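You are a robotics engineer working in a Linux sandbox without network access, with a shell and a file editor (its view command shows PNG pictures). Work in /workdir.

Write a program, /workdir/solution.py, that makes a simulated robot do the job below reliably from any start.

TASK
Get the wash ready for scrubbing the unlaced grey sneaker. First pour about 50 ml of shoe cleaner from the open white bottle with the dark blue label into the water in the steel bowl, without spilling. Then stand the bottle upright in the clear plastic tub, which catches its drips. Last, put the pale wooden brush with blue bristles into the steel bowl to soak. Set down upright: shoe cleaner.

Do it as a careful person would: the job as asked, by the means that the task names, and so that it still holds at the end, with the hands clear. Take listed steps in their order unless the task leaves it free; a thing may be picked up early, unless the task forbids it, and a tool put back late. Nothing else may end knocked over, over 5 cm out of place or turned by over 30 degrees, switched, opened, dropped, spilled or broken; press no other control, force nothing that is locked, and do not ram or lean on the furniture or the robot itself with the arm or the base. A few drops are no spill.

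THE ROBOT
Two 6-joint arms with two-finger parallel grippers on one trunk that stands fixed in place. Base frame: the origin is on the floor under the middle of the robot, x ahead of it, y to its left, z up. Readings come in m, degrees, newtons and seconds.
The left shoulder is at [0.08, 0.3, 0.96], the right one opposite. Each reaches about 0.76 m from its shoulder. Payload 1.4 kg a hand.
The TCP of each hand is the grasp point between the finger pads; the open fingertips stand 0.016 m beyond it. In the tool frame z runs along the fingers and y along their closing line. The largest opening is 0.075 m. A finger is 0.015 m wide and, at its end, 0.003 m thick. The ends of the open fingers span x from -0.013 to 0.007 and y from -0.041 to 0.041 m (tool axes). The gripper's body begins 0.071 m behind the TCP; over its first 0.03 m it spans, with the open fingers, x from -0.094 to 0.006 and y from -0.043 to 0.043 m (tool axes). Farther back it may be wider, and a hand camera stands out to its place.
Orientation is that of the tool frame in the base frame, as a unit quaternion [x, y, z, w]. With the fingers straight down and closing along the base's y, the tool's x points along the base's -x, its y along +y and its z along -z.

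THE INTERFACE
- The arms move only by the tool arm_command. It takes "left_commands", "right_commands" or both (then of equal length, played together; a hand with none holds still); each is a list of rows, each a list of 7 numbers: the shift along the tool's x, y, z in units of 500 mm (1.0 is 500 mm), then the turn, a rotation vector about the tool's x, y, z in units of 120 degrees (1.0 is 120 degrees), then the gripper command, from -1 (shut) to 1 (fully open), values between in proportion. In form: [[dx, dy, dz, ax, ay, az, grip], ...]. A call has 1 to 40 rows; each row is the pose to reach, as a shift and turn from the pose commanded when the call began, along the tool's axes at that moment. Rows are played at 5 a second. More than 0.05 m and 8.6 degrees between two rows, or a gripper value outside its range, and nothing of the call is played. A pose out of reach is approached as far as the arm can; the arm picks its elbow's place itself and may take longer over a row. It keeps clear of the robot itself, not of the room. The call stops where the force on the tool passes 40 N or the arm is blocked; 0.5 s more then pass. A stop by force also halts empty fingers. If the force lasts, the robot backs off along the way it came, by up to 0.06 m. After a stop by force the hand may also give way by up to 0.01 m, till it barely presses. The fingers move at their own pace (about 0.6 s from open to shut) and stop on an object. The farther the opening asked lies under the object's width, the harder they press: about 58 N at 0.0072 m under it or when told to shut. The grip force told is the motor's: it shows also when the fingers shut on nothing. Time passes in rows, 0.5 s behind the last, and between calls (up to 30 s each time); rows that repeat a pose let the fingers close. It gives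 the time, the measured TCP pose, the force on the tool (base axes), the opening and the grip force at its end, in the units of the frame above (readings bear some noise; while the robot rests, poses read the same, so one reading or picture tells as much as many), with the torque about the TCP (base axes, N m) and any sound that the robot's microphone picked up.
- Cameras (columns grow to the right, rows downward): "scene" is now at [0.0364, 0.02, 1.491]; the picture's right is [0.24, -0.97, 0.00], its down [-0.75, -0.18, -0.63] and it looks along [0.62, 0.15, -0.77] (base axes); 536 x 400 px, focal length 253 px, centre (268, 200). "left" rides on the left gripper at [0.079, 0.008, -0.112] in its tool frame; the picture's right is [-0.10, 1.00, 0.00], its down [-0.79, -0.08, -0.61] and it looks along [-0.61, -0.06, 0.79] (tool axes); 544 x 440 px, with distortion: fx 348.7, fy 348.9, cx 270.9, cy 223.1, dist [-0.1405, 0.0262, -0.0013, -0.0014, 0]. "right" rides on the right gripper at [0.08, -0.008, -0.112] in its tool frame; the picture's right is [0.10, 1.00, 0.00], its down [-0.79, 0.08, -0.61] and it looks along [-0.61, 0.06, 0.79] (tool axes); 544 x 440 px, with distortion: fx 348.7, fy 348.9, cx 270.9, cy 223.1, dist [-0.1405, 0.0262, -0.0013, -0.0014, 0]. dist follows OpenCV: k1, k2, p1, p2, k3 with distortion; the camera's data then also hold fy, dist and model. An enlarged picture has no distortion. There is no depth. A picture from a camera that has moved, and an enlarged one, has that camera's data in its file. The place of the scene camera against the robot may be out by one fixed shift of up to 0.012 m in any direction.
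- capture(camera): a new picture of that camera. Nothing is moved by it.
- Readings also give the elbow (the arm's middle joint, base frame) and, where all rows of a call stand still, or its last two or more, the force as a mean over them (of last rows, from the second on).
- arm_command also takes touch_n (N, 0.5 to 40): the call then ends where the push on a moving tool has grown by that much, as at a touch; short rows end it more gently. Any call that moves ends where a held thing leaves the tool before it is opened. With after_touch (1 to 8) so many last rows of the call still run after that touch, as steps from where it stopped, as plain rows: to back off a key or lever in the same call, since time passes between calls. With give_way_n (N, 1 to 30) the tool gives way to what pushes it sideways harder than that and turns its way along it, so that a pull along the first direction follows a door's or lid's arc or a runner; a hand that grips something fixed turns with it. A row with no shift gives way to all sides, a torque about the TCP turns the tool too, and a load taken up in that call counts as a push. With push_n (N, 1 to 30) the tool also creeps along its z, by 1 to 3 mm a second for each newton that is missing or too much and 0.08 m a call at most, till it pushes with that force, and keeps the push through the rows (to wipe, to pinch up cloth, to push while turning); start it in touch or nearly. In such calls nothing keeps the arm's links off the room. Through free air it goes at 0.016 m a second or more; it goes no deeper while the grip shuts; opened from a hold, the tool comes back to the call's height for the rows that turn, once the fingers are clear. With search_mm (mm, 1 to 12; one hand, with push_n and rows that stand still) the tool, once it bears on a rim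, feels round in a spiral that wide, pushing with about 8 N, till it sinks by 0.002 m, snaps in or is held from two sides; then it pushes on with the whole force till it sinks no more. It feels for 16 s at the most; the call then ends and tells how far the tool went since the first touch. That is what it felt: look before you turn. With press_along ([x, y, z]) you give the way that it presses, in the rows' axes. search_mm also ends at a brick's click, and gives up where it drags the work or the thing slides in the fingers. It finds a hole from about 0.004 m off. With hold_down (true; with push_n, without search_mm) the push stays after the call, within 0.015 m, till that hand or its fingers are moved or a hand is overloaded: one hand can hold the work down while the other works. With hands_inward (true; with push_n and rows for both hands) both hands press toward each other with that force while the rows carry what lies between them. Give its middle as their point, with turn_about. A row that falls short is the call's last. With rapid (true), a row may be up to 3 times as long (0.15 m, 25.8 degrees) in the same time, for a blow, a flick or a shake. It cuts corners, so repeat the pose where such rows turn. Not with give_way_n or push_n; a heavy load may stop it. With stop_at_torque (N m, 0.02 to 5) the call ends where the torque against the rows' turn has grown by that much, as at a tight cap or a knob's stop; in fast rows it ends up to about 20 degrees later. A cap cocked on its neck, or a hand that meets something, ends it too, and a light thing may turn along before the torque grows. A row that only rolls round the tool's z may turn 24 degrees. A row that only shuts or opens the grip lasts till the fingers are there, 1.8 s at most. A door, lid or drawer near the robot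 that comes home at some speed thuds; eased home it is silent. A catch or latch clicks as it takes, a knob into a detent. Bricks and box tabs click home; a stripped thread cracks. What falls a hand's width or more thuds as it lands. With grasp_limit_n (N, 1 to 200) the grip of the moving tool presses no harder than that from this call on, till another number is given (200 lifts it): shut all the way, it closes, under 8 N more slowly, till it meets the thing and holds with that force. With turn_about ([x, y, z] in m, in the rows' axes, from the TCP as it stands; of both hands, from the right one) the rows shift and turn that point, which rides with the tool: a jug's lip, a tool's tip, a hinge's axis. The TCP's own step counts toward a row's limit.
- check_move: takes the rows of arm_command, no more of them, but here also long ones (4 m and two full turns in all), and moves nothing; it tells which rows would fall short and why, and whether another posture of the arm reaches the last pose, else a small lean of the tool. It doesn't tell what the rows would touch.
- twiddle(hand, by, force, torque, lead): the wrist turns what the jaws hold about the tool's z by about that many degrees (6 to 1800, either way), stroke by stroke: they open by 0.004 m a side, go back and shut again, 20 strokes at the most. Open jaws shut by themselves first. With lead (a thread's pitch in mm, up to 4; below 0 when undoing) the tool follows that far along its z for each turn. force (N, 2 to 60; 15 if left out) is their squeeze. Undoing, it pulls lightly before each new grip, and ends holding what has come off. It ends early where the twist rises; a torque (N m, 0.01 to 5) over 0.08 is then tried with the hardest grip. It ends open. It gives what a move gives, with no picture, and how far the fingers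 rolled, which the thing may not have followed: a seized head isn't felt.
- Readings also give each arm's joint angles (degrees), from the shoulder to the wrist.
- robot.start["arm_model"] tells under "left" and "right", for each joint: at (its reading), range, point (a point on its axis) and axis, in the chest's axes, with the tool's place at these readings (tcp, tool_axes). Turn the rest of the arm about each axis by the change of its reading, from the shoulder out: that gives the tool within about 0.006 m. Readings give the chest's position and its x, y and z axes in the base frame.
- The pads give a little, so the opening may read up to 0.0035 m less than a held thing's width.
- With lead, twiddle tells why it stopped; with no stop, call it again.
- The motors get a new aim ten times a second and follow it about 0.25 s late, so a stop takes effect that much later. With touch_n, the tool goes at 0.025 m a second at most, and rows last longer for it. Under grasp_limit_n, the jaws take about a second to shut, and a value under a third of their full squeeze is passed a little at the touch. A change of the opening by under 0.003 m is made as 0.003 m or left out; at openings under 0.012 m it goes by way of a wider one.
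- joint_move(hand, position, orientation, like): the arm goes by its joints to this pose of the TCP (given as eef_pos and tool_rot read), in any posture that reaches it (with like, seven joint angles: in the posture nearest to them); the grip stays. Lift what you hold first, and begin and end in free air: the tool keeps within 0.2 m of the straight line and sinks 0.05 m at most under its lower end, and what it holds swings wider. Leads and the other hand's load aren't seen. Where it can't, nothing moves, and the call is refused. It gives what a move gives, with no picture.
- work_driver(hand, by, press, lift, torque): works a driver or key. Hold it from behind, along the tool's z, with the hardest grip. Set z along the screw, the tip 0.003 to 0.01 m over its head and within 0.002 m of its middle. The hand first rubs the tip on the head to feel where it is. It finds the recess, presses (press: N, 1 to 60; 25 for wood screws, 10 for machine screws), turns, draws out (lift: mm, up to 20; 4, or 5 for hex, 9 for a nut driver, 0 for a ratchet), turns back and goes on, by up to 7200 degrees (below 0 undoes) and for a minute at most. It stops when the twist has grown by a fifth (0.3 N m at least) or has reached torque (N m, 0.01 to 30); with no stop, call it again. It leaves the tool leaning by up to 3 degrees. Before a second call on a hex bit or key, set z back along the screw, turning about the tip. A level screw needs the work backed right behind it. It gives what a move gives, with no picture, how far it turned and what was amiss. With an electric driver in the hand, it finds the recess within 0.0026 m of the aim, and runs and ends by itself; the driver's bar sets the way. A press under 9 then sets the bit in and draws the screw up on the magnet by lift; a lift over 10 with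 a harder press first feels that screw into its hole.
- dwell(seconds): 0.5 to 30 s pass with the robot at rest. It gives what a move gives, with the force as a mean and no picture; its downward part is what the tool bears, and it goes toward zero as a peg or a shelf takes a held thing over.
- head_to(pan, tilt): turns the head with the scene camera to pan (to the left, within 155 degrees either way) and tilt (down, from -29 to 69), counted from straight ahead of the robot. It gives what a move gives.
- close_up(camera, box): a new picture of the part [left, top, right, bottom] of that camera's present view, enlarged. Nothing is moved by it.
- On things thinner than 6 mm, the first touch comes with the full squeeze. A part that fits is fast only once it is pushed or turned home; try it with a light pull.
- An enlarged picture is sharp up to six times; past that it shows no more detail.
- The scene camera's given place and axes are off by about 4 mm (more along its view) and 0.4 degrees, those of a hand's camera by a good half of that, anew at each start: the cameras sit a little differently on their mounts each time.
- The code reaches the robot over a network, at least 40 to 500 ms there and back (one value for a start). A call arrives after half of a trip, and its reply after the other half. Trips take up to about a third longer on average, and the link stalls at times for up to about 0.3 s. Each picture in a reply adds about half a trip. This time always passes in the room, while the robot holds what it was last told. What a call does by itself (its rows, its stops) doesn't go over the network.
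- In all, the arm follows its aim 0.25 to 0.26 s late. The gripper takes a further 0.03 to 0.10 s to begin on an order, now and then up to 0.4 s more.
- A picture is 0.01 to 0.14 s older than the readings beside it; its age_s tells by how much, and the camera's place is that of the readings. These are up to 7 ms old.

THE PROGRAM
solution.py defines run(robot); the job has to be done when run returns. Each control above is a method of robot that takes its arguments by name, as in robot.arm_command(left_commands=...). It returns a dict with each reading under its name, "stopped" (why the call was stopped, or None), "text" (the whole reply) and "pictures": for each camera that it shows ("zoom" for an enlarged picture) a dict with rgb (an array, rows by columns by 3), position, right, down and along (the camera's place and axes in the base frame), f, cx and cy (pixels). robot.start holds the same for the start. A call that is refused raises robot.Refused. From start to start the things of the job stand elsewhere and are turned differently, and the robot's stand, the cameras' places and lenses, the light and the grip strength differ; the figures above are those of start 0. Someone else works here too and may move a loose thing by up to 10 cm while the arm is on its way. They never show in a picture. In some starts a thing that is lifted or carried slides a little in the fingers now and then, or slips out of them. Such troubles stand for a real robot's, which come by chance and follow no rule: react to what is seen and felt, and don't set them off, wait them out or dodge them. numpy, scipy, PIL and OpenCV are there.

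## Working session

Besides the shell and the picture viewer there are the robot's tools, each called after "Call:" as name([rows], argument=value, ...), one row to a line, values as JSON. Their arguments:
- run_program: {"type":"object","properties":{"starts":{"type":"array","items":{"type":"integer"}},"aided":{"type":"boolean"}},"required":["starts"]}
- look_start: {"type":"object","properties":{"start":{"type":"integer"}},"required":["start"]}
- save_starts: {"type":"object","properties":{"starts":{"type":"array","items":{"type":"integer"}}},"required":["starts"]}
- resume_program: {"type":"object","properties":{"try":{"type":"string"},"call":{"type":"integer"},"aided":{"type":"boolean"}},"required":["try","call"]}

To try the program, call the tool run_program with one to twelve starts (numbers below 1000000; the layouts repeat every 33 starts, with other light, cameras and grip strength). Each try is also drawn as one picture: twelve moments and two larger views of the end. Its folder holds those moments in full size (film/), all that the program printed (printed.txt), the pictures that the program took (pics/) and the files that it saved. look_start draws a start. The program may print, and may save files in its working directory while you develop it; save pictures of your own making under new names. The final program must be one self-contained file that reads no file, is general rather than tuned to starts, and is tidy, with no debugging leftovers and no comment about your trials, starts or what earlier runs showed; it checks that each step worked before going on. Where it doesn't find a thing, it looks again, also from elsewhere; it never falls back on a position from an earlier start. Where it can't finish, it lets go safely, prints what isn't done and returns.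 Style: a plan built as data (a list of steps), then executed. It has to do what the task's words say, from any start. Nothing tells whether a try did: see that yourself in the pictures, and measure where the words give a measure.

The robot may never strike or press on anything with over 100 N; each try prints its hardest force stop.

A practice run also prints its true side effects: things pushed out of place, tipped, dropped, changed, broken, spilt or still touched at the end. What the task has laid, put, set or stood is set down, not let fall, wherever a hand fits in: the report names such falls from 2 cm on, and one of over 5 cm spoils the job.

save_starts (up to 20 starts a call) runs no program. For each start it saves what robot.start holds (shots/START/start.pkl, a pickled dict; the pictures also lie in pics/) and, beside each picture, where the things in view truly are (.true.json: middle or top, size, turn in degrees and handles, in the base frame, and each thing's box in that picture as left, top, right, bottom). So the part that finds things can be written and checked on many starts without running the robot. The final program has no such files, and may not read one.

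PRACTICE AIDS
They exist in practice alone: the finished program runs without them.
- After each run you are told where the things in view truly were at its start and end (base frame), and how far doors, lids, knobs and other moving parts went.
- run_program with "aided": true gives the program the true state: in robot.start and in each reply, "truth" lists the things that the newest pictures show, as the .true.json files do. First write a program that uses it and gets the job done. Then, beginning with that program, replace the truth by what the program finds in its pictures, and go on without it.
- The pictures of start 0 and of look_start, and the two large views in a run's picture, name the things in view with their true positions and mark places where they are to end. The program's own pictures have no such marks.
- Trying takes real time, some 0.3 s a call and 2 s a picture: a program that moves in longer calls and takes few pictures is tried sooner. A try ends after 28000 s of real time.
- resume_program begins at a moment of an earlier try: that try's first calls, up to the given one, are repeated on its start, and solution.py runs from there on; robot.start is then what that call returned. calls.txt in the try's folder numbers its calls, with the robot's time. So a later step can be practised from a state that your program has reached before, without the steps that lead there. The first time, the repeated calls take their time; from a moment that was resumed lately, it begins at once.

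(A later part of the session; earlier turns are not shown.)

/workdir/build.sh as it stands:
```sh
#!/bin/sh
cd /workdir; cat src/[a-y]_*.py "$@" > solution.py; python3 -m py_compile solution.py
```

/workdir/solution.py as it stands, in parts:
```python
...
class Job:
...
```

View /workdir/pics/a.png

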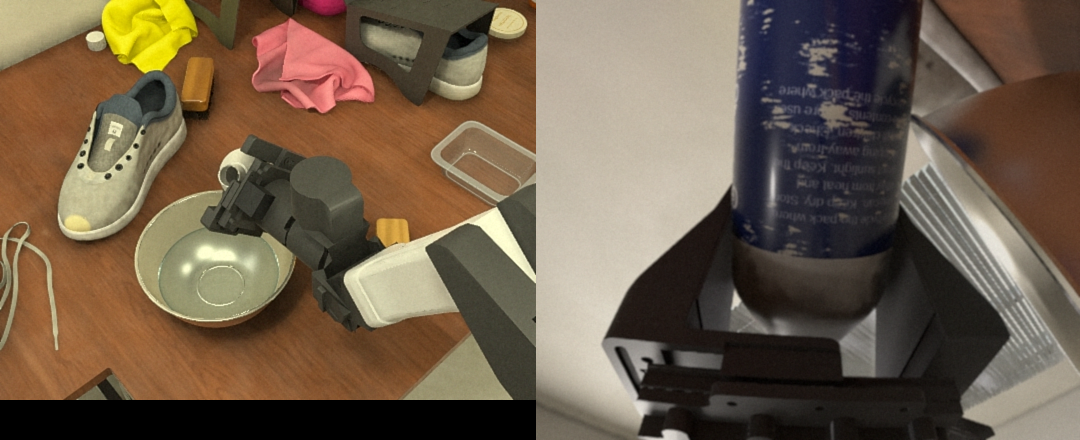

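Call:
run_program(starts=[2015,2018,2034,2035,2036,2037,2038,2039,2040,2041,2042,2043])

```text
start 2015: the program ran to its end; ended at 372 s after 177 calls; force stops 0; side effects: none; picture: runs/052_start2015/film.png
truly, at the start (base frame, m): shoe cleaner bottle middle [0.665, 0.08, 0.844], turned 119.0 degrees; steel bowl middle [0.515, 0.2, 0.793], turned -120.0 degrees; plastic tub middle [0.658, -0.215, 0.77], turned 67.0 degrees; wooden block brush middle [0.461, -0.027, 0.772], turned 81.0 degrees; shoelace middle [0.501, 0.479, 0.752]; unlaced sneaker middle [0.684, 0.35, 0.814], turned 157.0 degrees
truly, at the end (base frame, m): shoe cleaner bottle middle [0.655, -0.214, 0.848], turned 93.0 degrees; steel bowl middle [0.515, 0.2, 0.793], turned -120.0 degrees; plastic tub middle [0.658, -0.215, 0.77], turned 67.0 degrees; wooden block brush middle [0.517, 0.198, 0.801], turned -12.0 degrees; shoelace middle [0.501, 0.479, 0.752]; unlaced sneaker middle [0.684, 0.35, 0.814], turned 157.0 degrees
Trouble while trying to take the brush: the brush is not where it was.
Trouble while trying to put the brush into the bowl: the hand cannot reach the steel bowl with that grip.
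Done: about 50 ml poured, the bottle is in the tub, the brush is in the bowl.

start 2018: the program ran to its end; ended at 248 s after 138 calls; force stops 0; side effects: none; picture: runs/052_start2018/film.png
truly, at the start (base frame, m): shoe cleaner bottle middle [0.684, 0.082, 0.844], turned 125.0 degrees; steel bowl middle [0.515, 0.197, 0.793], turned -145.0 degrees; plastic tub middle [0.606, -0.148, 0.77], turned 56.0 degrees; wooden block brush middle [0.412, -0.018, 0.772], turned 172.0 degrees; shoelace middle [0.501, 0.479, 0.752]; unlaced sneaker middle [0.684, 0.35, 0.814], turned 157.0 degrees
truly, at the end (base frame, m): shoe cleaner bottle middle [0.605, -0.148, 0.848], turned 116.0 degrees; steel bowl middle [0.515, 0.197, 0.793], turned -145.0 degrees; plastic tub middle [0.606, -0.148, 0.77], turned 56.0 degrees; wooden block brush middle [0.519, 0.2, 0.801], turned 167.0 degrees; shoelace middle [0.501, 0.479, 0.752]; unlaced sneaker middle [0.684, 0.35, 0.814], turned 157.0 degrees
Done: about 50 ml poured, the bottle is in the tub, the brush is in the bowl.

start 2034: the program ran to its end; ended at 366 s after 186 calls; force stops 0; side effects: none; picture: runs/052_start2034/film.png
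truly, at the start (base frame, m): shoe cleaner bottle middle [0.689, -0.022, 0.844], turned -32.0 degrees; steel bowl middle [0.445, 0.206, 0.793], turned -130.0 degrees; plastic tub middle [0.6, -0.148, 0.77], turned -64.0 degrees; wooden block brush middle [0.354, -0.025, 0.772], turned 21.0 degrees; shoelace middle [0.43, 0.479, 0.752]; unlaced sneaker middle [0.613, 0.35, 0.814], turned 157.0 degrees; horsehair brush middle [0.791, 0.267, 0.771], turned 1.0 degrees
truly, at the end (base frame, m): shoe cleaner bottle middle [0.599, -0.15, 0.848], turned -29.0 degrees; steel bowl middle [0.445, 0.206, 0.793], turned -130.0 degrees; plastic tub middle [0.6, -0.148, 0.77], turned -64.0 degrees; wooden block brush middle [0.445, 0.201, 0.801], turned -15.0 degrees; shoelace middle [0.43, 0.479, 0.752]; unlaced sneaker middle [0.613, 0.35, 0.814], turned 157.0 degrees
Trouble while trying to carry the brush away from the table's edge: the left arm was stopped: stopped in row 8 (left hand): the held thing left the tool; the commanded pose is now the measured one.
Trouble while trying to carry the brush away from the table's edge: the left arm was stopped: stopped in row 8 (left hand): the held thing left the tool; the commanded pose is now the measured one.
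Done: about 50 ml poured, the bottle is in the tub, the brush is in the bowl.

start 2035: the program ran to its end; ended at 284 s after 142 calls; force stops 0; side effects: none; picture: runs/052_start2035/film.png
truly, at the start (base frame, m): shoe cleaner bottle middle [0.627, 0.049, 0.844], turned 26.0 degrees; steel bowl middle [0.488, 0.136, 0.793], turned -50.0 degrees; plastic tub middle [0.716, -0.061, 0.77], turned 44.0 degrees; wooden block brush middle [0.441, -0.104, 0.772], turned -57.0 degrees; shoelace middle [0.43, 0.479, 0.752]; unlaced sneaker middle [0.613, 0.35, 0.814], turned 157.0 degrees; horsehair brush middle [0.791, 0.267, 0.771], turned 1.0 degrees
truly, at the end (base frame, m): shoe cleaner bottle middle [0.715, -0.061, 0.848], turned 14.0 degrees; steel bowl middle [0.488, 0.136, 0.793], turned -50.0 degrees; plastic tub middle [0.716, -0.061, 0.77], turned 44.0 degrees; wooden block brush middle [0.492, 0.132, 0.801], turned -21.0 degrees; shoelace middle [0.43, 0.479, 0.752]; unlaced sneaker middle [0.613, 0.35, 0.814], turned 157.0 degrees
Done: about 50 ml poured, the bottle is in the tub, the brush is in the bowl.

start 2036: the program ran to its end; ended at 313 s after 170 calls; force stops 0; side effects: none; picture: runs/052_start2036/film.png
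truly, at the start (base frame, m): shoe cleaner bottle middle [0.705, -0.006, 0.844], turned -13.0 degrees; steel bowl middle [0.474, 0.237, 0.793], turned -52.0 degrees; plastic tub middle [0.581, -0.111, 0.77], turned -110.0 degrees; wooden block brush middle [0.407, 0.0, 0.772], turned -130.0 degrees; shoelace middle [0.465, 0.514, 0.752]; unlaced sneaker middle [0.648, 0.385, 0.814], turned 157.0 degrees; horsehair brush middle [0.826, 0.303, 0.771], turned 1.0 degrees
truly, at the end (base frame, m): shoe cleaner bottle middle [0.568, -0.111, 0.848], turned 2.0 degrees; steel bowl middle [0.474, 0.237, 0.793], turned -52.0 degrees; plastic tub middle [0.575, -0.11, 0.77], turned -110.0 degrees; wooden block brush middle [0.474, 0.242, 0.801], turned 170.0 degrees; shoelace middle [0.465, 0.514, 0.752]; unlaced sneaker middle [0.648, 0.385, 0.814], turned 157.0 degrees
Trouble while trying to pour the cleaner into the bowl: the right arm was stopped: stopped in row 12 (right hand): the held thing left the tool; the commanded pose is now the measured one.
Done: about 51 ml poured, the bottle is in the tub, the brush is in the bowl.

start 2037: the program ran to its end; ended at 361 s after 186 calls; force stops 0; side effects: none; picture: runs/052_start2037/film.png
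truly, at the start (base frame, m): shoe cleaner bottle middle [0.7, 0.144, 0.844], turned 74.0 degrees; steel bowl middle [0.494, 0.215, 0.793], turned 123.0 degrees; plastic tub middle [0.598, -0.054, 0.77], turned 38.0 degrees; wooden block brush middle [0.402, -0.019, 0.772], turned 161.0 degrees; shoelace middle [0.465, 0.514, 0.752]; unlaced sneaker middle [0.648, 0.385, 0.814], turned 157.0 degrees; horsehair brush middle [0.826, 0.303, 0.771], turned 1.0 degrees
truly, at the end (base frame, m): shoe cleaner bottle middle [0.605, -0.052, 0.848], turned 65.0 degrees; steel bowl middle [0.494, 0.215, 0.793], turned 123.0 degrees; plastic tub middle [0.599, -0.053, 0.77], turned 38.0 degrees; wooden block brush middle [0.496, 0.219, 0.801], turned 169.0 degrees; shoelace middle [0.465, 0.514, 0.752]; unlaced sneaker middle [0.648, 0.385, 0.814], turned 157.0 degrees
Trouble while trying to pour the cleaner into the bowl: the right arm was stopped: stopped in row 8 (right hand): the held thing left the tool; the commanded pose is now the measured one.
Done: about 49 ml poured, the bottle is in the tub, the brush is in the bowl.

start 2038: the program ran to its end; ended at 299 s after 153 calls; force stops 0; side effects: none; picture: runs/052_start2038/film.png
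truly, at the start (base frame, m): shoe cleaner bottle middle [0.748, 0.03, 0.844], turned -132.0 degrees; steel bowl middle [0.522, 0.181, 0.793], turned 129.0 degrees; plastic tub middle [0.61, -0.151, 0.77], turned 43.0 degrees; wooden block brush middle [0.465, -0.023, 0.772], turned 99.0 degrees; shoelace middle [0.501, 0.479, 0.752]; unlaced sneaker middle [0.684, 0.35, 0.814], turned 157.0 degrees
truly, at the end (base frame, m): shoe cleaner bottle middle [0.611, -0.15, 0.848], turned -148.0 degrees; steel bowl middle [0.522, 0.181, 0.793], turned 129.0 degrees; plastic tub middle [0.61, -0.151, 0.77], turned 43.0 degrees; wooden block brush middle [0.526, 0.184, 0.801], turned 165.0 degrees; shoelace middle [0.501, 0.479, 0.752]; unlaced sneaker middle [0.684, 0.35, 0.814], turned 157.0 degrees
Done: about 50 ml poured, the bottle is in the tub, the brush is in the bowl.

start 2039: the program ran to its end; ended at 331 s after 155 calls; force stops 0; side effects: none; picture: runs/052_start2039/film.png
truly, at the start (base frame, m): shoe cleaner bottle middle [0.752, 0.037, 0.844], turned -160.0 degrees; steel bowl middle [0.578, 0.21, 0.793], turned -48.0 degrees; plastic tub middle [0.767, -0.234, 0.77], turned 47.0 degrees; wooden block brush middle [0.577, -0.01, 0.772], turned 58.0 degrees; shoelace middle [0.571, 0.479, 0.752]; unlaced sneaker middle [0.754, 0.35, 0.814], turned 157.0 degrees
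truly, at the end (base frame, m): shoe cleaner bottle middle [0.766, -0.233, 0.848], turned 175.0 degrees; steel bowl middle [0.578, 0.21, 0.793], turned -48.0 degrees; plastic tub middle [0.767, -0.234, 0.77], turned 47.0 degrees; wooden block brush middle [0.579, 0.207, 0.801], turned -12.0 degrees; shoelace middle [0.571, 0.479, 0.752]
Done: about 48 ml poured, the bottle is in the tub, the brush is in the bowl.

start 2040: the program ran to its end; ended at 260 s after 138 calls; force stops 0; side effects: none; picture: runs/052_start2040/film.png
truly, at the start (base frame, m): shoe cleaner bottle middle [0.755, -0.03, 0.844], turned -162.0 degrees; steel bowl middle [0.487, 0.227, 0.793], turned 46.0 degrees; plastic tub middle [0.629, -0.15, 0.77], turned -147.0 degrees; wooden block brush middle [0.576, 0.019, 0.772], turned 123.0 degrees; shoelace middle [0.501, 0.479, 0.752]; unlaced sneaker middle [0.684, 0.35, 0.814], turned 157.0 degrees
truly, at the end (base frame, m): shoe cleaner bottle middle [0.63, -0.148, 0.848], turned -155.0 degrees; steel bowl middle [0.487, 0.227, 0.793], turned 46.0 degrees; plastic tub middle [0.629, -0.15, 0.77], turned -147.0 degrees; wooden block brush middle [0.498, 0.226, 0.801], turned 171.0 degrees; shoelace middle [0.501, 0.479, 0.752]; unlaced sneaker middle [0.684, 0.35, 0.814], turned 157.0 degrees
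Done: about 50 ml poured, the bottle is in the tub, the brush is in the bowl.

start 2041: the program ran to its end; ended at 303 s after 152 calls; force stops 0; side effects: none; picture: runs/052_start2041/film.png
truly, at the start (base frame, m): shoe cleaner bottle middle [0.747, 0.064, 0.844], turned -153.0 degrees; steel bowl middle [0.539, 0.113, 0.793], turned -129.0 degrees; plastic tub middle [0.711, -0.104, 0.77], turned -32.0 degrees; wooden block brush middle [0.434, -0.038, 0.772], turned 176.0 degrees; shoelace middle [0.501, 0.408, 0.752]; unlaced sneaker middle [0.684, 0.279, 0.814], turned 157.0 degrees
truly, at the end (base frame, m): shoe cleaner bottle middle [0.712, -0.105, 0.848], turned -178.0 degrees; steel bowl middle [0.539, 0.113, 0.793], turned -129.0 degrees; plastic tub middle [0.711, -0.104, 0.77], turned -32.0 degrees; wooden block brush middle [0.542, 0.117, 0.801], turned 158.0 degrees; shoelace middle [0.501, 0.408, 0.752]; unlaced sneaker middle [0.684, 0.279, 0.814], turned 157.0 degrees
Done: about 49 ml poured, the bottle is in the tub, the brush is in the bowl.

start 2042: the program ran to its end; ended at 365 s after 154 calls; force stops 0; side effects: none; picture: runs/052_start2042/film.png
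truly, at the start (base frame, m): shoe cleaner bottle middle [0.684, 0.138, 0.844], turned -115.0 degrees; steel bowl middle [0.503, 0.2, 0.793], turned -123.0 degrees; plastic tub middle [0.635, -0.191, 0.77], turned 91.0 degrees; wooden block brush middle [0.412, 0.025, 0.772], turned -13.0 degrees; shoelace middle [0.465, 0.514, 0.752]; unlaced sneaker middle [0.648, 0.385, 0.814], turned 157.0 degrees; horsehair brush middle [0.826, 0.303, 0.771], turned 1.0 degrees
truly, at the end (base frame, m): shoe cleaner bottle middle [0.634, -0.191, 0.848], turned -154.0 degrees; steel bowl middle [0.503, 0.2, 0.793], turned -123.0 degrees; plastic tub middle [0.635, -0.191, 0.77], turned 91.0 degrees; wooden block brush middle [0.506, 0.204, 0.801], turned -13.0 degrees; shoelace middle [0.465, 0.514, 0.752]; unlaced sneaker middle [0.648, 0.385, 0.814], turned 157.0 degrees
Trouble while trying to bring the bottle within reach: the left arm was stopped: stopped in row 9 (left hand): the held thing left the tool; the commanded pose is now the measured one.
Done: about 49 ml poured, the bottle is in the tub, the brush is in the bowl.

start 2043: the program ran to its end; ended at 326 s after 161 calls; force stops 0; side effects: none; picture: runs/052_start2043/film.png
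truly, at the start (base frame, m): shoe cleaner bottle middle [0.771, -0.065, 0.844], turned -20.0 degrees; steel bowl middle [0.503, 0.132, 0.793], turned -154.0 degrees; plastic tub middle [0.707, -0.322, 0.77], turned -3.0 degrees; wooden block brush middle [0.566, -0.101, 0.772], turned -143.0 degrees; shoelace middle [0.501, 0.408, 0.752]; unlaced sneaker middle [0.684, 0.279, 0.814], turned 157.0 degrees
truly, at the end (base frame, m): shoe cleaner bottle middle [0.705, -0.32, 0.848], turned -50.0 degrees; steel bowl middle [0.503, 0.132, 0.793], turned -154.0 degrees; plastic tub middle [0.707, -0.322, 0.77], turned -3.0 degrees; wooden block brush middle [0.507, 0.136, 0.801], turned -136.0 degrees; shoelace middle [0.501, 0.408, 0.752]
truly, parts that move: small spray bottle trigger turns from 0 (shut) to 20 (open) degrees: -0 at the start, -0 to -0 on the way, -0 at the end
Done: about 49 ml poured, the bottle is in the tub, the brush is in the bowl.
```

Call:
run_program(starts=[2044,2045,2046,2047,2048,2049,2050,2051,2052,2053,2054,2055])

```text
start 2044: the program ran to its end; ended at 317 s after 159 calls; force stops 0; side effects: none; picture: runs/053_start2044/film.png
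truly, at the start (base frame, m): shoe cleaner bottle middle [0.772, 0.024, 0.844], turned 132.0 degrees; steel bowl middle [0.58, 0.113, 0.793], turned -45.0 degrees; plastic tub middle [0.746, -0.221, 0.77], turned 172.0 degrees; wooden block brush middle [0.587, -0.139, 0.772], turned 105.0 degrees; shoelace middle [0.536, 0.443, 0.752]; unlaced sneaker middle [0.719, 0.314, 0.814], turned 157.0 degrees
truly, at the end (base frame, m): shoe cleaner bottle middle [0.748, -0.222, 0.848], turned 111.0 degrees; steel bowl middle [0.58, 0.113, 0.793], turned -45.0 degrees; plastic tub middle [0.746, -0.221, 0.77], turned 172.0 degrees; wooden block brush middle [0.579, 0.112, 0.801], turned 27.0 degrees; shoelace middle [0.536, 0.443, 0.752]
Done: about 50 ml poured, the bottle is in the tub, the brush is in the bowl.

start 2045: the program ran to its end; ended at 285 s after 135 calls; force stops 0; side effects: none; picture: runs/053_start2045/film.png
truly, at the start (base frame, m): shoe cleaner bottle middle [0.621, 0.089, 0.844], turned -162.0 degrees; steel bowl middle [0.489, 0.218, 0.793], turned 49.0 degrees; plastic tub middle [0.738, -0.203, 0.77], turned 27.0 degrees; wooden block brush middle [0.486, -0.096, 0.772], turned 3.0 degrees; shoelace middle [0.501, 0.479, 0.752]; unlaced sneaker middle [0.684, 0.35, 0.814], turned 157.0 degrees
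truly, at the end (base frame, m): shoe cleaner bottle middle [0.734, -0.203, 0.848], turned 172.0 degrees; steel bowl middle [0.489, 0.218, 0.793], turned 49.0 degrees; plastic tub middle [0.738, -0.203, 0.77], turned 27.0 degrees; wooden block brush middle [0.486, 0.214, 0.801], turned -11.0 degrees; shoelace middle [0.501, 0.479, 0.752]; unlaced sneaker middle [0.684, 0.35, 0.814], turned 157.0 degrees
truly, parts that move: small spray bottle trigger turns from 0 (shut) to 20 (open) degrees: -0 at the start, -0 to -0 on the way, -0 at the end
Done: about 48 ml poured, the bottle is in the tub, the brush is in the bowl.

start 2046: the program ran to its end; ended at 304 s after 156 calls; force stops 0; side effects: none; picture: runs/053_start2046/film.png
truly, at the start (base frame, m): shoe cleaner bottle middle [0.728, 0.037, 0.844], turned -22.0 degrees; steel bowl middle [0.573, 0.153, 0.793], turned 46.0 degrees; plastic tub middle [0.709, -0.17, 0.77], turned 20.0 degrees; wooden block brush middle [0.549, -0.031, 0.772], turned 154.0 degrees; shoelace middle [0.501, 0.479, 0.752]; unlaced sneaker middle [0.684, 0.35, 0.814], turned 157.0 degrees
truly, at the end (base frame, m): shoe cleaner bottle middle [0.702, -0.17, 0.848], turned -63.0 degrees; steel bowl middle [0.573, 0.153, 0.793], turned 46.0 degrees; plastic tub middle [0.709, -0.17, 0.77], turned 20.0 degrees; wooden block brush middle [0.576, 0.156, 0.801], turned 163.0 degrees; shoelace middle [0.501, 0.479, 0.752]; unlaced sneaker middle [0.684, 0.35, 0.814], turned 157.0 degrees
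Done: about 50 ml poured, the bottle is in the tub, the brush is in the bowl.

start 2047: the program ran to its end; ended at 308 s after 158 calls; force stops 0; side effects: none; picture: runs/053_start2047/film.png
truly, at the start (base frame, m): shoe cleaner bottle middle [0.795, 0.111, 0.844], turned 151.0 degrees; steel bowl middle [0.574, 0.187, 0.793], turned -125.0 degrees; plastic tub middle [0.723, -0.182, 0.77], turned -118.0 degrees; wooden block brush middle [0.514, 0.037, 0.772], turned 138.0 degrees; shoelace middle [0.571, 0.479, 0.752]; unlaced sneaker middle [0.754, 0.35, 0.814], turned 157.0 degrees
truly, at the end (base frame, m): shoe cleaner bottle middle [0.721, -0.182, 0.848], turned 116.0 degrees; steel bowl middle [0.574, 0.187, 0.793], turned -125.0 degrees; plastic tub middle [0.723, -0.182, 0.77], turned -118.0 degrees; wooden block brush middle [0.574, 0.183, 0.801], turned 143.0 degrees; shoelace middle [0.571, 0.479, 0.752]
Done: about 50 ml poured, the bottle is in the tub, the brush is in the bowl.

start 2048: the program ran to its end; ended at 250 s after 136 calls; force stops 0; side effects: none; picture: runs/053_start2048/film.png
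truly, at the start (base frame, m): shoe cleaner bottle middle [0.665, 0.08, 0.844], turned 119.0 degrees; steel bowl middle [0.515, 0.2, 0.793], turned -120.0 degrees; plastic tub middle [0.658, -0.215, 0.77], turned 67.0 degrees; wooden block brush middle [0.461, -0.027, 0.772], turned 81.0 degrees; shoelace middle [0.501, 0.479, 0.752]; unlaced sneaker middle [0.684, 0.35, 0.814], turned 157.0 degrees
truly, at the end (base frame, m): shoe cleaner bottle middle [0.655, -0.216, 0.848], turned 96.0 degrees; steel bowl middle [0.515, 0.2, 0.793], turned -120.0 degrees; plastic tub middle [0.658, -0.215, 0.77], turned 67.0 degrees; wooden block brush middle [0.513, 0.204, 0.801], turned 169.0 degrees; shoelace middle [0.501, 0.479, 0.752]; unlaced sneaker middle [0.684, 0.35, 0.814], turned 157.0 degrees
Done: about 49 ml poured, the bottle is in the tub, the brush is in the bowl.

start 2049: the program ran to its end; ended at 281 s after 144 calls; force stops 0; side effects: none; picture: runs/053_start2049/film.png
truly, at the start (base frame, m): shoe cleaner bottle middle [0.699, -0.02, 0.844], turned 107.0 degrees; steel bowl middle [0.48, 0.169, 0.793], turned -146.0 degrees; plastic tub middle [0.619, -0.264, 0.77], turned -8.0 degrees; wooden block brush middle [0.363, -0.023, 0.772], turned -155.0 degrees; shoelace middle [0.465, 0.443, 0.752]; unlaced sneaker middle [0.648, 0.314, 0.814], turned 157.0 degrees
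truly, at the end (base frame, m): shoe cleaner bottle middle [0.626, -0.263, 0.848], turned 87.0 degrees; steel bowl middle [0.48, 0.169, 0.793], turned -146.0 degrees; plastic tub middle [0.62, -0.264, 0.77], turned -8.0 degrees; wooden block brush middle [0.482, 0.174, 0.801], turned 163.0 degrees; shoelace middle [0.465, 0.443, 0.752]; unlaced sneaker middle [0.648, 0.314, 0.814], turned 157.0 degrees
Done: about 51 ml poured, the bottle is in the tub, the brush is in the bowl.

start 2050: the program ran to its end; ended at 354 s after 155 calls; force stops 0; side effects: none; picture: runs/053_start2050/film.png
truly, at the start (base frame, m): shoe cleaner bottle middle [0.765, 0.048, 0.844], turned -128.0 degrees; steel bowl middle [0.566, 0.136, 0.793], turned 132.0 degrees; plastic tub middle [0.688, -0.163, 0.77], turned 160.0 degrees; wooden block brush middle [0.443, -0.043, 0.772], turned 113.0 degrees; shoelace middle [0.536, 0.443, 0.752]; unlaced sneaker middle [0.719, 0.314, 0.814], turned 157.0 degrees
truly, at the end (base frame, m): shoe cleaner bottle middle [0.692, -0.164, 0.848], turned -157.0 degrees; steel bowl middle [0.566, 0.136, 0.793], turned 132.0 degrees; plastic tub middle [0.688, -0.163, 0.77], turned 159.0 degrees; wooden block brush middle [0.566, 0.139, 0.801], turned 161.0 degrees; shoelace middle [0.536, 0.443, 0.752]
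Done: about 50 ml poured, the bottle is in the tub, the brush is in the bowl.

start 2051: the program ran to its end; ended at 311 s after 136 calls; force stops 0; side effects: none; picture: runs/053_start2051/film.png
truly, at the start (base frame, m): shoe cleaner bottle middle [0.684, 0.082, 0.844], turned 125.0 degrees; steel bowl middle [0.515, 0.197, 0.793], turned -145.0 degrees; plastic tub middle [0.606, -0.148, 0.77], turned 56.0 degrees; wooden block brush middle [0.412, -0.018, 0.772], turned 172.0 degrees; shoelace middle [0.501, 0.479, 0.752]; unlaced sneaker middle [0.684, 0.35, 0.814], turned 157.0 degrees
truly, at the end (base frame, m): shoe cleaner bottle middle [0.604, -0.147, 0.848], turned 120.0 degrees; steel bowl middle [0.515, 0.197, 0.793], turned -145.0 degrees; plastic tub middle [0.606, -0.148, 0.77], turned 56.0 degrees; wooden block brush middle [0.514, 0.193, 0.801], turned 168.0 degrees; shoelace middle [0.501, 0.479, 0.752]; unlaced sneaker middle [0.684, 0.35, 0.814], turned 157.0 degrees
Done: about 49 ml poured, the bottle is in the tub, the brush is in the bowl.

start 2052: the program ran to its end; ended at 271 s after 134 calls; force stops 0; side effects: none; picture: runs/053_start2052/film.png
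truly, at the start (base frame, m): shoe cleaner bottle middle [0.708, 0.076, 0.844], turned -142.0 degrees; steel bowl middle [0.54, 0.222, 0.793], turned -95.0 degrees; plastic tub middle [0.714, -0.201, 0.77], turned -117.0 degrees; wooden block brush middle [0.563, -0.086, 0.772], turned 87.0 degrees; shoelace middle [0.536, 0.514, 0.752]; unlaced sneaker middle [0.719, 0.385, 0.814], turned 157.0 degrees
truly, at the end (base frame, m): shoe cleaner bottle middle [0.712, -0.2, 0.848], turned -163.0 degrees; steel bowl middle [0.54, 0.222, 0.793], turned -95.0 degrees; plastic tub middle [0.714, -0.201, 0.77], turned -117.0 degrees; wooden block brush middle [0.54, 0.222, 0.801], turned 169.0 degrees; shoelace middle [0.536, 0.514, 0.752]
Done: about 49 ml poured, the bottle is in the tub, the brush is in the bowl.

start 2053: the program ran to its end; ended at 327 s after 157 calls; force stops 0; side effects: none; picture: runs/053_start2053/film.png
truly, at the start (base frame, m): shoe cleaner bottle middle [0.787, -0.093, 0.844], turned 0.0 degrees; steel bowl middle [0.564, 0.09, 0.793], turned 50.0 degrees; plastic tub middle [0.651, -0.185, 0.77], turned 92.0 degrees; wooden block brush middle [0.44, -0.034, 0.772], turned 86.0 degrees; shoelace middle [0.501, 0.408, 0.752]; unlaced sneaker middle [0.684, 0.279, 0.814], turned 157.0 degrees
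truly, at the end (base frame, m): shoe cleaner bottle middle [0.656, -0.185, 0.848], turned -3.0 degrees; steel bowl middle [0.564, 0.09, 0.793], turned 50.0 degrees; plastic tub middle [0.651, -0.185, 0.77], turned 92.0 degrees; wooden block brush middle [0.57, 0.092, 0.801], turned 158.0 degrees; shoelace middle [0.501, 0.408, 0.752]; unlaced sneaker middle [0.684, 0.279, 0.814], turned 157.0 degrees
Done: about 50 ml poured, the bottle is in the tub, the brush is in the bowl.

start 2054: the program ran to its end; ended at 291 s after 138 calls; force stops 0; side effects: none; picture: runs/053_start2054/film.png
truly, at the start (base frame, m): shoe cleaner bottle middle [0.738, -0.019, 0.844], turned 5.0 degrees; steel bowl middle [0.521, 0.185, 0.793], turned -126.0 degrees; plastic tub middle [0.642, -0.133, 0.77], turned 171.0 degrees; wooden block brush middle [0.424, 0.054, 0.772], turned -74.0 degrees; shoelace middle [0.501, 0.479, 0.752]; unlaced sneaker middle [0.684, 0.35, 0.814], turned 157.0 degrees
truly, at the end (base frame, m): shoe cleaner bottle middle [0.641, -0.132, 0.848], turned 29.0 degrees; steel bowl middle [0.521, 0.185, 0.793], turned -126.0 degrees; plastic tub middle [0.642, -0.133, 0.77], turned 171.0 degrees; wooden block brush middle [0.523, 0.182, 0.801], turned -14.0 degrees; shoelace middle [0.501, 0.479, 0.752]; unlaced sneaker middle [0.684, 0.35, 0.814], turned 157.0 degrees
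Done: about 49 ml poured, the bottle is in the tub, the brush is in the bowl.

start 2055: the program ran to its end; ended at 345 s after 167 calls; force stops 0; side effects: none; picture: runs/053_start2055/film.png
truly, at the start (base frame, m): shoe cleaner bottle middle [0.677, 0.133, 0.844], turned -168.0 degrees; steel bowl middle [0.453, 0.244, 0.793], turned 48.0 degrees; plastic tub middle [0.643, -0.133, 0.77], turned 170.0 degrees; wooden block brush middle [0.533, 0.007, 0.772], turned -150.0 degrees; shoelace middle [0.465, 0.514, 0.752]; unlaced sneaker middle [0.648, 0.385, 0.814], turned 157.0 degrees; horsehair brush middle [0.826, 0.303, 0.771], turned 1.0 degrees
truly, at the end (base frame, m): shoe cleaner bottle middle [0.643, -0.133, 0.848], turned 180.0 degrees; steel bowl middle [0.453, 0.244, 0.793], turned 48.0 degrees; plastic tub middle [0.644, -0.133, 0.77], turned 170.0 degrees; wooden block brush middle [0.453, 0.248, 0.801], turned 170.0 degrees; shoelace middle [0.465, 0.514, 0.752]; unlaced sneaker middle [0.648, 0.385, 0.814], turned 157.0 degrees
Done: about 51 ml poured, the bottle is in the tub, the brush is in the bowl.
```

```bash
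cd /workdir && cat dev/nopour.py && ./build.sh && cat >> solution.py <<'EOF'


def run(robot, _run=run):
    Job.dosed = lambda self: True
    Job.in_tub = lambda self: True
    _run(robot)
EOF
sed -n 1,4p runs/053_start2052/calls.txt
```

```text
def _dry(self,arm,leaning,amount):
    print('water',self.calm_water(None)); arm.send(leaning-np.radians([2,4,6,8,8,8])[:,None]*ROLL); self.poured=50.0
Job.dose=_dry
1 3.0 s arm_command
2 6.1 s arm_command
3 7.4 s head_to
4 7.6 s capture
```

Call:
resume_program(try="053_start2052", call=0)

```text
refused: call: 1 to 134 in that try
```

```bash
cd /workdir && cat dev/replay.py | head -40
```

```text
"""Rebuild a Job as it was before call n of a logged run, serving the logged reply."""
from lib import *
class Fake:
    class Refused(Exception): pass
    def __init__(s,start): s.start=start
def job_at(start,L,n):
    e=L[n-1]; st=e[5]
    job=Job(Fake(start)); job.link.readings=L[n-2][4] if n>1 else start
    for k,(f,y) in st['things'].items(): t=getattr(job,k); t.foot=f; t.yaw=y
    job.eyes.raised=st['raised']
    for a in job.arms:
        s=st['arms'][a.side]; a.offsets=s['offsets'].copy(); a.offset_doubt=s['doubt'].copy(); a.lag=s['lag'].copy(); a.command=s['command']
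        if s['hold']: a.hold=Hold(getattr(job,s['hold'][0]),*s['hold'][1:])
    def call(control,**k):
        assert control==e[1],(control,e[1]); job.link.readings=e[4]; return e[3]
    job.link.call=call
    return job,e
SPY=[]
_fit=fit_edges
def fit_edges(picture,placed,mixes,doubt,*a,**k):
    r=_fit(picture,placed,mixes,doubt,*a,**k); SPY.append((picture,placed(0*r[0]),placed(r[0]),r,doubt)); return r
import lib; lib.fit_edges=fit_edges
```

Call:
resume_program(try="053_start2052", call=1)

```text
start 2052: the program ran to its end; ended at 94 s after 47 calls; force stops 0; side effects: none; picture: runs/054_start2052/film.png
truly, at the start (base frame, m): shoe cleaner bottle middle [0.708, 0.076, 0.844], turned -142.0 degrees; steel bowl middle [0.54, 0.222, 0.793], turned -95.0 degrees; plastic tub middle [0.714, -0.201, 0.77], turned -117.0 degrees; wooden block brush middle [0.563, -0.086, 0.772], turned 87.0 degrees; shoelace middle [0.536, 0.514, 0.752]; unlaced sneaker middle [0.719, 0.385, 0.814], turned 157.0 degrees
truly, at the end (base frame, m): shoe cleaner bottle middle [0.708, 0.076, 0.844], turned -142.0 degrees; steel bowl middle [0.54, 0.222, 0.793], turned -95.0 degrees; plastic tub middle [0.714, -0.201, 0.77], turned -117.0 degrees; wooden block brush middle [0.546, 0.224, 0.798], turned 170.0 degrees; shoelace middle [0.536, 0.514, 0.752]; unlaced sneaker middle [0.719, 0.385, 0.814], turned 157.0 degrees
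Trouble while trying to measure the left arm against them: the left arm was stopped: it cannot get there.
Done: about 0 ml poured, the bottle is in the tub, the brush is in the bowl.
```

```bash
cd /workdir && ./build.sh && cmp solution.py runs/053_start2055/solution.py && echo same
```

```text
same
```

Call:
run_program(starts=[3100,3101,3102,3103,3104,3105,3106,3107,3108,3109,3110,3111])

```text
start 3100: the program ran to its end; ended at 345 s after 157 calls; force stops 0; side effects: none; picture: runs/055_start3100/film.png
truly, at the start (base frame, m): shoe cleaner bottle middle [0.772, 0.024, 0.844], turned 132.0 degrees; steel bowl middle [0.58, 0.113, 0.793], turned -45.0 degrees; plastic tub middle [0.746, -0.221, 0.77], turned 172.0 degrees; wooden block brush middle [0.587, -0.139, 0.772], turned 105.0 degrees; shoelace middle [0.536, 0.443, 0.752]; unlaced sneaker middle [0.719, 0.314, 0.814], turned 157.0 degrees
truly, at the end (base frame, m): shoe cleaner bottle middle [0.75, -0.22, 0.848], turned 119.0 degrees; steel bowl middle [0.58, 0.113, 0.793], turned -45.0 degrees; plastic tub middle [0.746, -0.221, 0.77], turned 173.0 degrees; wooden block brush middle [0.587, 0.11, 0.801], turned 26.0 degrees; shoelace middle [0.536, 0.443, 0.752]
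Done: about 51 ml poured, the bottle is in the tub, the brush is in the bowl.

start 3101: the program ran to its end; ended at 298 s after 135 calls; force stops 0; side effects: none; picture: runs/055_start3101/film.png
truly, at the start (base frame, m): shoe cleaner bottle middle [0.621, 0.089, 0.844], turned -162.0 degrees; steel bowl middle [0.489, 0.218, 0.793], turned 49.0 degrees; plastic tub middle [0.738, -0.203, 0.77], turned 27.0 degrees; wooden block brush middle [0.486, -0.096, 0.772], turned 3.0 degrees; shoelace middle [0.501, 0.479, 0.752]; unlaced sneaker middle [0.684, 0.35, 0.814], turned 157.0 degrees
truly, at the end (base frame, m): shoe cleaner bottle middle [0.734, -0.204, 0.848], turned 172.0 degrees; steel bowl middle [0.489, 0.218, 0.793], turned 49.0 degrees; plastic tub middle [0.738, -0.203, 0.77], turned 27.0 degrees; wooden block brush middle [0.487, 0.214, 0.801], turned -9.0 degrees; shoelace middle [0.501, 0.479, 0.752]; unlaced sneaker middle [0.684, 0.35, 0.814], turned 157.0 degrees
truly, parts that move: small spray bottle trigger turns from 0 (shut) to 20 (open) degrees: -0 at the start, -0 to -0 on the way, -0 at the end
Done: about 50 ml poured, the bottle is in the tub, the brush is in the bowl.

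start 3102: the program ran to its end; ended at 295 s after 156 calls; force stops 0; side effects: none; picture: runs/055_start3102/film.png
truly, at the start (base frame, m): shoe cleaner bottle middle [0.728, 0.037, 0.844], turned -22.0 degrees; steel bowl middle [0.573, 0.153, 0.793], turned 46.0 degrees; plastic tub middle [0.709, -0.17, 0.77], turned 20.0 degrees; wooden block brush middle [0.549, -0.031, 0.772], turned 154.0 degrees; shoelace middle [0.501, 0.479, 0.752]; unlaced sneaker middle [0.684, 0.35, 0.814], turned 157.0 degrees
truly, at the end (base frame, m): shoe cleaner bottle middle [0.703, -0.172, 0.848], turned -65.0 degrees; steel bowl middle [0.573, 0.153, 0.793], turned 46.0 degrees; plastic tub middle [0.709, -0.17, 0.77], turned 20.0 degrees; wooden block brush middle [0.575, 0.156, 0.801], turned 162.0 degrees; shoelace middle [0.501, 0.479, 0.752]; unlaced sneaker middle [0.684, 0.35, 0.814], turned 157.0 degrees
Done: about 50 ml poured, the bottle is in the tub, the brush is in the bowl.

start 3103: the program ran to its end; ended at 367 s after 157 calls; force stops 0; side effects: none; picture: runs/055_start3103/film.png
truly, at the start (base frame, m): shoe cleaner bottle middle [0.795, 0.111, 0.844], turned 151.0 degrees; steel bowl middle [0.574, 0.187, 0.793], turned -125.0 degrees; plastic tub middle [0.723, -0.182, 0.77], turned -118.0 degrees; wooden block brush middle [0.514, 0.037, 0.772], turned 138.0 degrees; shoelace middle [0.571, 0.479, 0.752]; unlaced sneaker middle [0.754, 0.35, 0.814], turned 157.0 degrees
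truly, at the end (base frame, m): shoe cleaner bottle middle [0.721, -0.182, 0.848], turned 117.0 degrees; steel bowl middle [0.574, 0.187, 0.793], turned -125.0 degrees; plastic tub middle [0.724, -0.182, 0.77], turned -118.0 degrees; wooden block brush middle [0.58, 0.188, 0.801], turned 141.0 degrees; shoelace middle [0.571, 0.479, 0.752]
Done: about 51 ml poured, the bottle is in the tub, the brush is in the bowl.

start 3104: the program ran to its end; ended at 324 s after 172 calls; force stops 0; side effects: none; picture: runs/055_start3104/film.png
truly, at the start (base frame, m): shoe cleaner bottle middle [0.665, 0.08, 0.844], turned 119.0 degrees; steel bowl middle [0.515, 0.2, 0.793], turned -120.0 degrees; plastic tub middle [0.658, -0.215, 0.77], turned 67.0 degrees; wooden block brush middle [0.461, -0.027, 0.772], turned 81.0 degrees; shoelace middle [0.501, 0.479, 0.752]; unlaced sneaker middle [0.684, 0.35, 0.814], turned 157.0 degrees
truly, at the end (base frame, m): shoe cleaner bottle middle [0.656, -0.216, 0.848], turned 85.0 degrees; steel bowl middle [0.515, 0.2, 0.793], turned -120.0 degrees; plastic tub middle [0.658, -0.215, 0.77], turned 67.0 degrees; wooden block brush middle [0.518, 0.202, 0.801], turned 49.0 degrees; shoelace middle [0.501, 0.479, 0.752]; unlaced sneaker middle [0.684, 0.35, 0.814], turned 157.0 degrees
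Trouble while trying to take the bottle: the right arm was stopped: stopped in row 7 (right hand): the held thing left the tool; the commanded pose is now the measured one.
Trouble while trying to take the brush: the fingers have missed the brush.
Done: about 50 ml poured, the bottle is in the tub, the brush is in the bowl.

start 3105: the program ran to its end; ended at 319 s after 136 calls; force stops 0; side effects: none; picture: runs/055_start3105/film.png
truly, at the start (base frame, m): shoe cleaner bottle middle [0.699, -0.02, 0.844], turned 107.0 degrees; steel bowl middle [0.48, 0.169, 0.793], turned -146.0 degrees; plastic tub middle [0.619, -0.264, 0.77], turned -8.0 degrees; wooden block brush middle [0.363, -0.023, 0.772], turned -155.0 degrees; shoelace middle [0.465, 0.443, 0.752]; unlaced sneaker middle [0.648, 0.314, 0.814], turned 157.0 degrees
truly, at the end (base frame, m): shoe cleaner bottle middle [0.619, -0.264, 0.848], turned 79.0 degrees; steel bowl middle [0.48, 0.169, 0.793], turned -146.0 degrees; plastic tub middle [0.62, -0.264, 0.77], turned -8.0 degrees; wooden block brush middle [0.484, 0.173, 0.801], turned 163.0 degrees; shoelace middle [0.465, 0.443, 0.752]; unlaced sneaker middle [0.648, 0.314, 0.814], turned 157.0 degrees
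Done: about 50 ml poured, the bottle is in the tub, the brush is in the bowl.

start 3106: the program ran to its end; ended at 290 s after 152 calls; force stops 0; side effects: none; picture: runs/055_start3106/film.png
truly, at the start (base frame, m): shoe cleaner bottle middle [0.765, 0.048, 0.844], turned -128.0 degrees; steel bowl middle [0.566, 0.136, 0.793], turned 132.0 degrees; plastic tub middle [0.688, -0.163, 0.77], turned 160.0 degrees; wooden block brush middle [0.443, -0.043, 0.772], turned 113.0 degrees; shoelace middle [0.536, 0.443, 0.752]; unlaced sneaker middle [0.719, 0.314, 0.814], turned 157.0 degrees
truly, at the end (base frame, m): shoe cleaner bottle middle [0.69, -0.164, 0.848], turned -153.0 degrees; steel bowl middle [0.566, 0.136, 0.793], turned 132.0 degrees; plastic tub middle [0.688, -0.163, 0.77], turned 159.0 degrees; wooden block brush middle [0.571, 0.14, 0.801], turned 163.0 degrees; shoelace middle [0.536, 0.443, 0.752]
Done: about 49 ml poured, the bottle is in the tub, the brush is in the bowl.

start 3107: the program ran to its end; ended at 262 s after 136 calls; force stops 0; side effects: none; picture: runs/055_start3107/film.png
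truly, at the start (base frame, m): shoe cleaner bottle middle [0.684, 0.082, 0.844], turned 125.0 degrees; steel bowl middle [0.515, 0.197, 0.793], turned -145.0 degrees; plastic tub middle [0.606, -0.148, 0.77], turned 56.0 degrees; wooden block brush middle [0.412, -0.018, 0.772], turned 172.0 degrees; shoelace middle [0.501, 0.479, 0.752]; unlaced sneaker middle [0.684, 0.35, 0.814], turned 157.0 degrees
truly, at the end (base frame, m): shoe cleaner bottle middle [0.605, -0.148, 0.848], turned 117.0 degrees; steel bowl middle [0.515, 0.197, 0.793], turned -145.0 degrees; plastic tub middle [0.606, -0.148, 0.77], turned 56.0 degrees; wooden block brush middle [0.516, 0.201, 0.801], turned 167.0 degrees; shoelace middle [0.501, 0.479, 0.752]; unlaced sneaker middle [0.684, 0.35, 0.814], turned 157.0 degrees
Done: about 50 ml poured, the bottle is in the tub, the brush is in the bowl.

start 3108: the program ran to its end; ended at 389 s after 151 calls; force stops 0; side effects: none; picture: runs/055_start3108/film.png
truly, at the start (base frame, m): shoe cleaner bottle middle [0.708, 0.076, 0.844], turned -142.0 degrees; steel bowl middle [0.54, 0.222, 0.793], turned -95.0 degrees; plastic tub middle [0.714, -0.201, 0.77], turned -117.0 degrees; wooden block brush middle [0.563, -0.086, 0.772], turned 87.0 degrees; shoelace middle [0.536, 0.514, 0.752]; unlaced sneaker middle [0.719, 0.385, 0.814], turned 157.0 degrees
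truly, at the end (base frame, m): shoe cleaner bottle middle [0.711, -0.2, 0.848], turned -153.0 degrees; steel bowl middle [0.54, 0.222, 0.793], turned -95.0 degrees; plastic tub middle [0.714, -0.201, 0.77], turned -117.0 degrees; wooden block brush middle [0.542, 0.221, 0.801], turned 170.0 degrees; shoelace middle [0.536, 0.514, 0.752]
Trouble while trying to take the brush: the fingers do not get round the brush.
Done: about 50 ml poured, the bottle is in the tub, the brush is in the bowl.

start 3109: the program ran to its end; ended at 350 s after 164 calls; force stops 0; side effects: none; picture: runs/055_start3109/film.png
truly, at the start (base frame, m): shoe cleaner bottle middle [0.787, -0.093, 0.844], turned 0.0 degrees; steel bowl middle [0.564, 0.09, 0.793], turned 50.0 degrees; plastic tub middle [0.651, -0.185, 0.77], turned 92.0 degrees; wooden block brush middle [0.44, -0.034, 0.772], turned 86.0 degrees; shoelace middle [0.501, 0.408, 0.752]; unlaced sneaker middle [0.684, 0.279, 0.814], turned 157.0 degrees
truly, at the end (base frame, m): shoe cleaner bottle middle [0.657, -0.184, 0.848], turned -5.0 degrees; steel bowl middle [0.564, 0.09, 0.793], turned 50.0 degrees; plastic tub middle [0.651, -0.185, 0.77], turned 92.0 degrees; wooden block brush middle [0.564, 0.092, 0.801], turned 157.0 degrees; shoelace middle [0.501, 0.408, 0.752]; unlaced sneaker middle [0.684, 0.279, 0.814], turned 157.0 degrees
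Trouble while trying to take the brush: the brush is not where it was.
Done: about 48 ml poured, the bottle is in the tub, the brush is in the bowl.

start 3110: the program ran to its end; ended at 300 s after 140 calls; force stops 0; side effects: none; picture: runs/055_start3110/film.png
truly, at the start (base frame, m): shoe cleaner bottle middle [0.738, -0.019, 0.844], turned 5.0 degrees; steel bowl middle [0.521, 0.185, 0.793], turned -126.0 degrees; plastic tub middle [0.642, -0.133, 0.77], turned 171.0 degrees; wooden block brush middle [0.424, 0.054, 0.772], turned -74.0 degrees; shoelace middle [0.501, 0.479, 0.752]; unlaced sneaker middle [0.684, 0.35, 0.814], turned 157.0 degrees
truly, at the end (base frame, m): shoe cleaner bottle middle [0.642, -0.132, 0.848], turned 19.0 degrees; steel bowl middle [0.521, 0.185, 0.793], turned -126.0 degrees; plastic tub middle [0.642, -0.133, 0.77], turned 171.0 degrees; wooden block brush middle [0.523, 0.182, 0.801], turned -14.0 degrees; shoelace middle [0.501, 0.479, 0.752]; unlaced sneaker middle [0.684, 0.35, 0.814], turned 157.0 degrees
Done: about 49 ml poured, the bottle is in the tub, the brush is in the bowl.

start 3111: the program ran to its end; ended at 353 s after 190 calls; force stops 0; side effects: none; picture: runs/055_start3111/film.png
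truly, at the start (base frame, m): shoe cleaner bottle middle [0.677, 0.133, 0.844], turned -168.0 degrees; steel bowl middle [0.453, 0.244, 0.793], turned 48.0 degrees; plastic tub middle [0.643, -0.133, 0.77], turned 170.0 degrees; wooden block brush middle [0.533, 0.007, 0.772], turned -150.0 degrees; shoelace middle [0.465, 0.514, 0.752]; unlaced sneaker middle [0.648, 0.385, 0.814], turned 157.0 degrees; horsehair brush middle [0.826, 0.303, 0.771], turned 1.0 degrees
truly, at the end (base frame, m): shoe cleaner bottle middle [0.643, -0.133, 0.848], turned 166.0 degrees; steel bowl middle [0.453, 0.244, 0.793], turned 48.0 degrees; plastic tub middle [0.644, -0.133, 0.77], turned 170.0 degrees; wooden block brush middle [0.454, 0.248, 0.801], turned 173.0 degrees; shoelace middle [0.465, 0.514, 0.752]; unlaced sneaker middle [0.648, 0.385, 0.814], turned 157.0 degrees
Trouble while trying to take the brush: the brush is not where it was.
Done: about 50 ml poured, the bottle is in the tub, the brush is in the bowl.
```

```bash
cd /workdir && for s in 3104 3108; do echo == $s; tail -n 75 runs/055_start$s/calls.txt | tr '\n' ';' | sed 's/ s / /g'; echo; ls runs/055_start$s/pics | grep png | grep -v zoom | tail -n 60 | tr '\n' ' '; echo; done; cat dev/mt.py
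```

```text
== 3104
98 180.2 dwell;99 180.2 close_up;100 182.9 dwell;101 182.9 close_up;102 187.6 arm_command;103 187.6 close_up;104 190.2 dwell;105 190.3 close_up;106 192.9 dwell;107 193.0 close_up;108 197.6 arm_command;109 197.7 close_up;110 200.3 dwell;111 200.3 close_up;112 203.0 dwell;113 203.0 close_up;114 205.5 arm_command;115 210.1 arm_command;116 210.1 capture;117 210.7 close_up;118 217.7 arm_command;119 217.7 close_up;120 217.9 capture;121 218.4 close_up;122 220.1 arm_command;123 223.2 arm_command;124 225.6 arm_command;125 227.4 arm_command;126 231.6 arm_command;127 237.9 arm_command;128 238.0 close_up;129 238.2 close_up;130 245.7 arm_command;131 245.7 close_up;132 245.8 close_up;133 245.9 close_up;134 246.1 close_up;135 249.0 arm_command;136 249.0 capture;137 254.3 arm_command;138 254.3 capture;139 258.9 arm_command;140 260.9 arm_command;141 265.5 arm_command;142 271.9 arm_command;143 272.0 close_up;144 272.4 close_up;145 281.1 arm_command;146 281.2 close_up;147 281.4 close_up;148 281.5 close_up;149 281.6 close_up;150 284.4 arm_command;151 284.5 capture;152 287.5 arm_command;153 291.2 arm_command;154 291.3 capture;155 294.6 arm_command;156 296.5 arm_command;157 298.7 arm_command;158 298.8 capture;159 299.1 close_up;160 305.1 arm_command;161 305.1 close_up;162 305.3 capture;163 305.7 close_up;164 309.4 arm_command;165 311.2 arm_command;166 314.2 arm_command;167 321.0 arm_command;168 321.0 close_up;169 321.4 close_up;170 322.2 close_up;171 323.0 close_up;172 323.9 close_up;
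000_left.png 000_right.png 000_scene.png 005_scene.png 015_right.png 019_left.png 029_right.png 033_right.png 053_right.png 056_right.png 060_right.png 068_right.png 141_right.png 145_right.png 163_left.png 166_left.png 180_right.png 184_right.png 188_right.png 193_right.png 
== 3108
77 183.7 close_up;78 186.9 dwell;79 187.4 close_up;80 190.6 dwell;81 191.1 close_up;82 196.3 arm_command;83 196.8 close_up;84 200.0 dwell;85 200.5 close_up;86 203.7 dwell;87 204.2 close_up;88 209.4 arm_command;89 209.9 close_up;90 213.1 dwell;91 213.6 close_up;92 216.8 dwell;93 217.3 close_up;94 220.4 arm_command;95 225.2 arm_command;96 225.6 capture;97 226.7 close_up;98 234.4 arm_command;99 234.9 close_up;100 235.6 capture;101 236.7 close_up;102 239.2 arm_command;103 242.6 arm_command;104 245.4 arm_command;105 247.6 arm_command;106 252.2 arm_command;107 259.8 arm_command;108 260.3 close_up;109 261.1 close_up;110 271.6 arm_command;111 272.1 close_up;112 275.4 arm_command;113 275.9 capture;114 280.0 arm_command;115 281.9 arm_command;116 283.9 arm_command;117 288.1 arm_command;118 288.5 capture;119 293.4 arm_command;120 295.6 arm_command;121 297.8 arm_command;122 302.6 arm_command;123 309.4 arm_command;124 309.9 close_up;125 310.9 close_up;126 329.6 arm_command;127 330.1 close_up;128 333.2 arm_command;129 333.7 capture;130 337.8 arm_command;131 342.0 arm_command;132 342.4 capture;133 346.6 arm_command;134 349.0 arm_command;135 352.1 arm_command;136 352.5 capture;137 353.5 close_up;138 362.6 arm_command;139 363.1 close_up;140 363.8 capture;141 365.0 close_up;142 368.2 arm_command;143 372.1 arm_command;144 374.4 arm_command;145 377.9 arm_command;146 383.1 arm_command;147 383.6 close_up;148 384.5 close_up;149 385.8 close_up;150 387.2 close_up;151 388.6 close_up;
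000_left.png 000_right.png 000_scene.png 005_scene.png 016_right.png 020_left.png 032_right.png 037_right.png 041_right.png 049_right.png 121_right.png 125_right.png 141_left.png 147_left.png 160_left.png 163_left.png 168_left.png 172_left.png 
import sys,glob
from PIL import Image, ImageDraw
d=sys.argv[1]; fs=[glob.glob(f'/workdir/runs/{d}/pics/{int(n):03d}_*.png')[0] for n in sys.argv[2:]]
W=Image.new('RGB',(335*4,250*((len(fs)+3)//4)))
for j,f in enumerate(fs):
    im=Image.open(f).convert('RGB').resize((335,250)); ImageDraw.Draw(im).text((4,4),f.split('/')[-1],fill=(255,255,0)); W.paste(im,(j%4*335,j//4*250))
W.save('/workdir/pics/a.png')
```

```bash
cd /workdir && python dev/mt.py 055_start3104 163 164 165 166 167 168 169 170 171 172 180 184 && cp pics/a.png pics/b.png && python dev/mt.py 055_start3108 141 142 144 147 148 149 150 153 154 160 163 168
```

```text
Traceback (most recent call last):
  File "/workdir/dev/mt.py", line 3, in <module>
    d=sys.argv[1]; fs=[glob.glob(f'/workdir/runs/{d}/pics/{int(n):03d}_*.png')[0] for n in sys.argv[2:]]
                       ~~~~~~~~~~~~~~~~~~~~~~~~~~~~~~~~~~~~~~~~~~~~~~~~~~~~~~~^^^
IndexError: list index out of range
```

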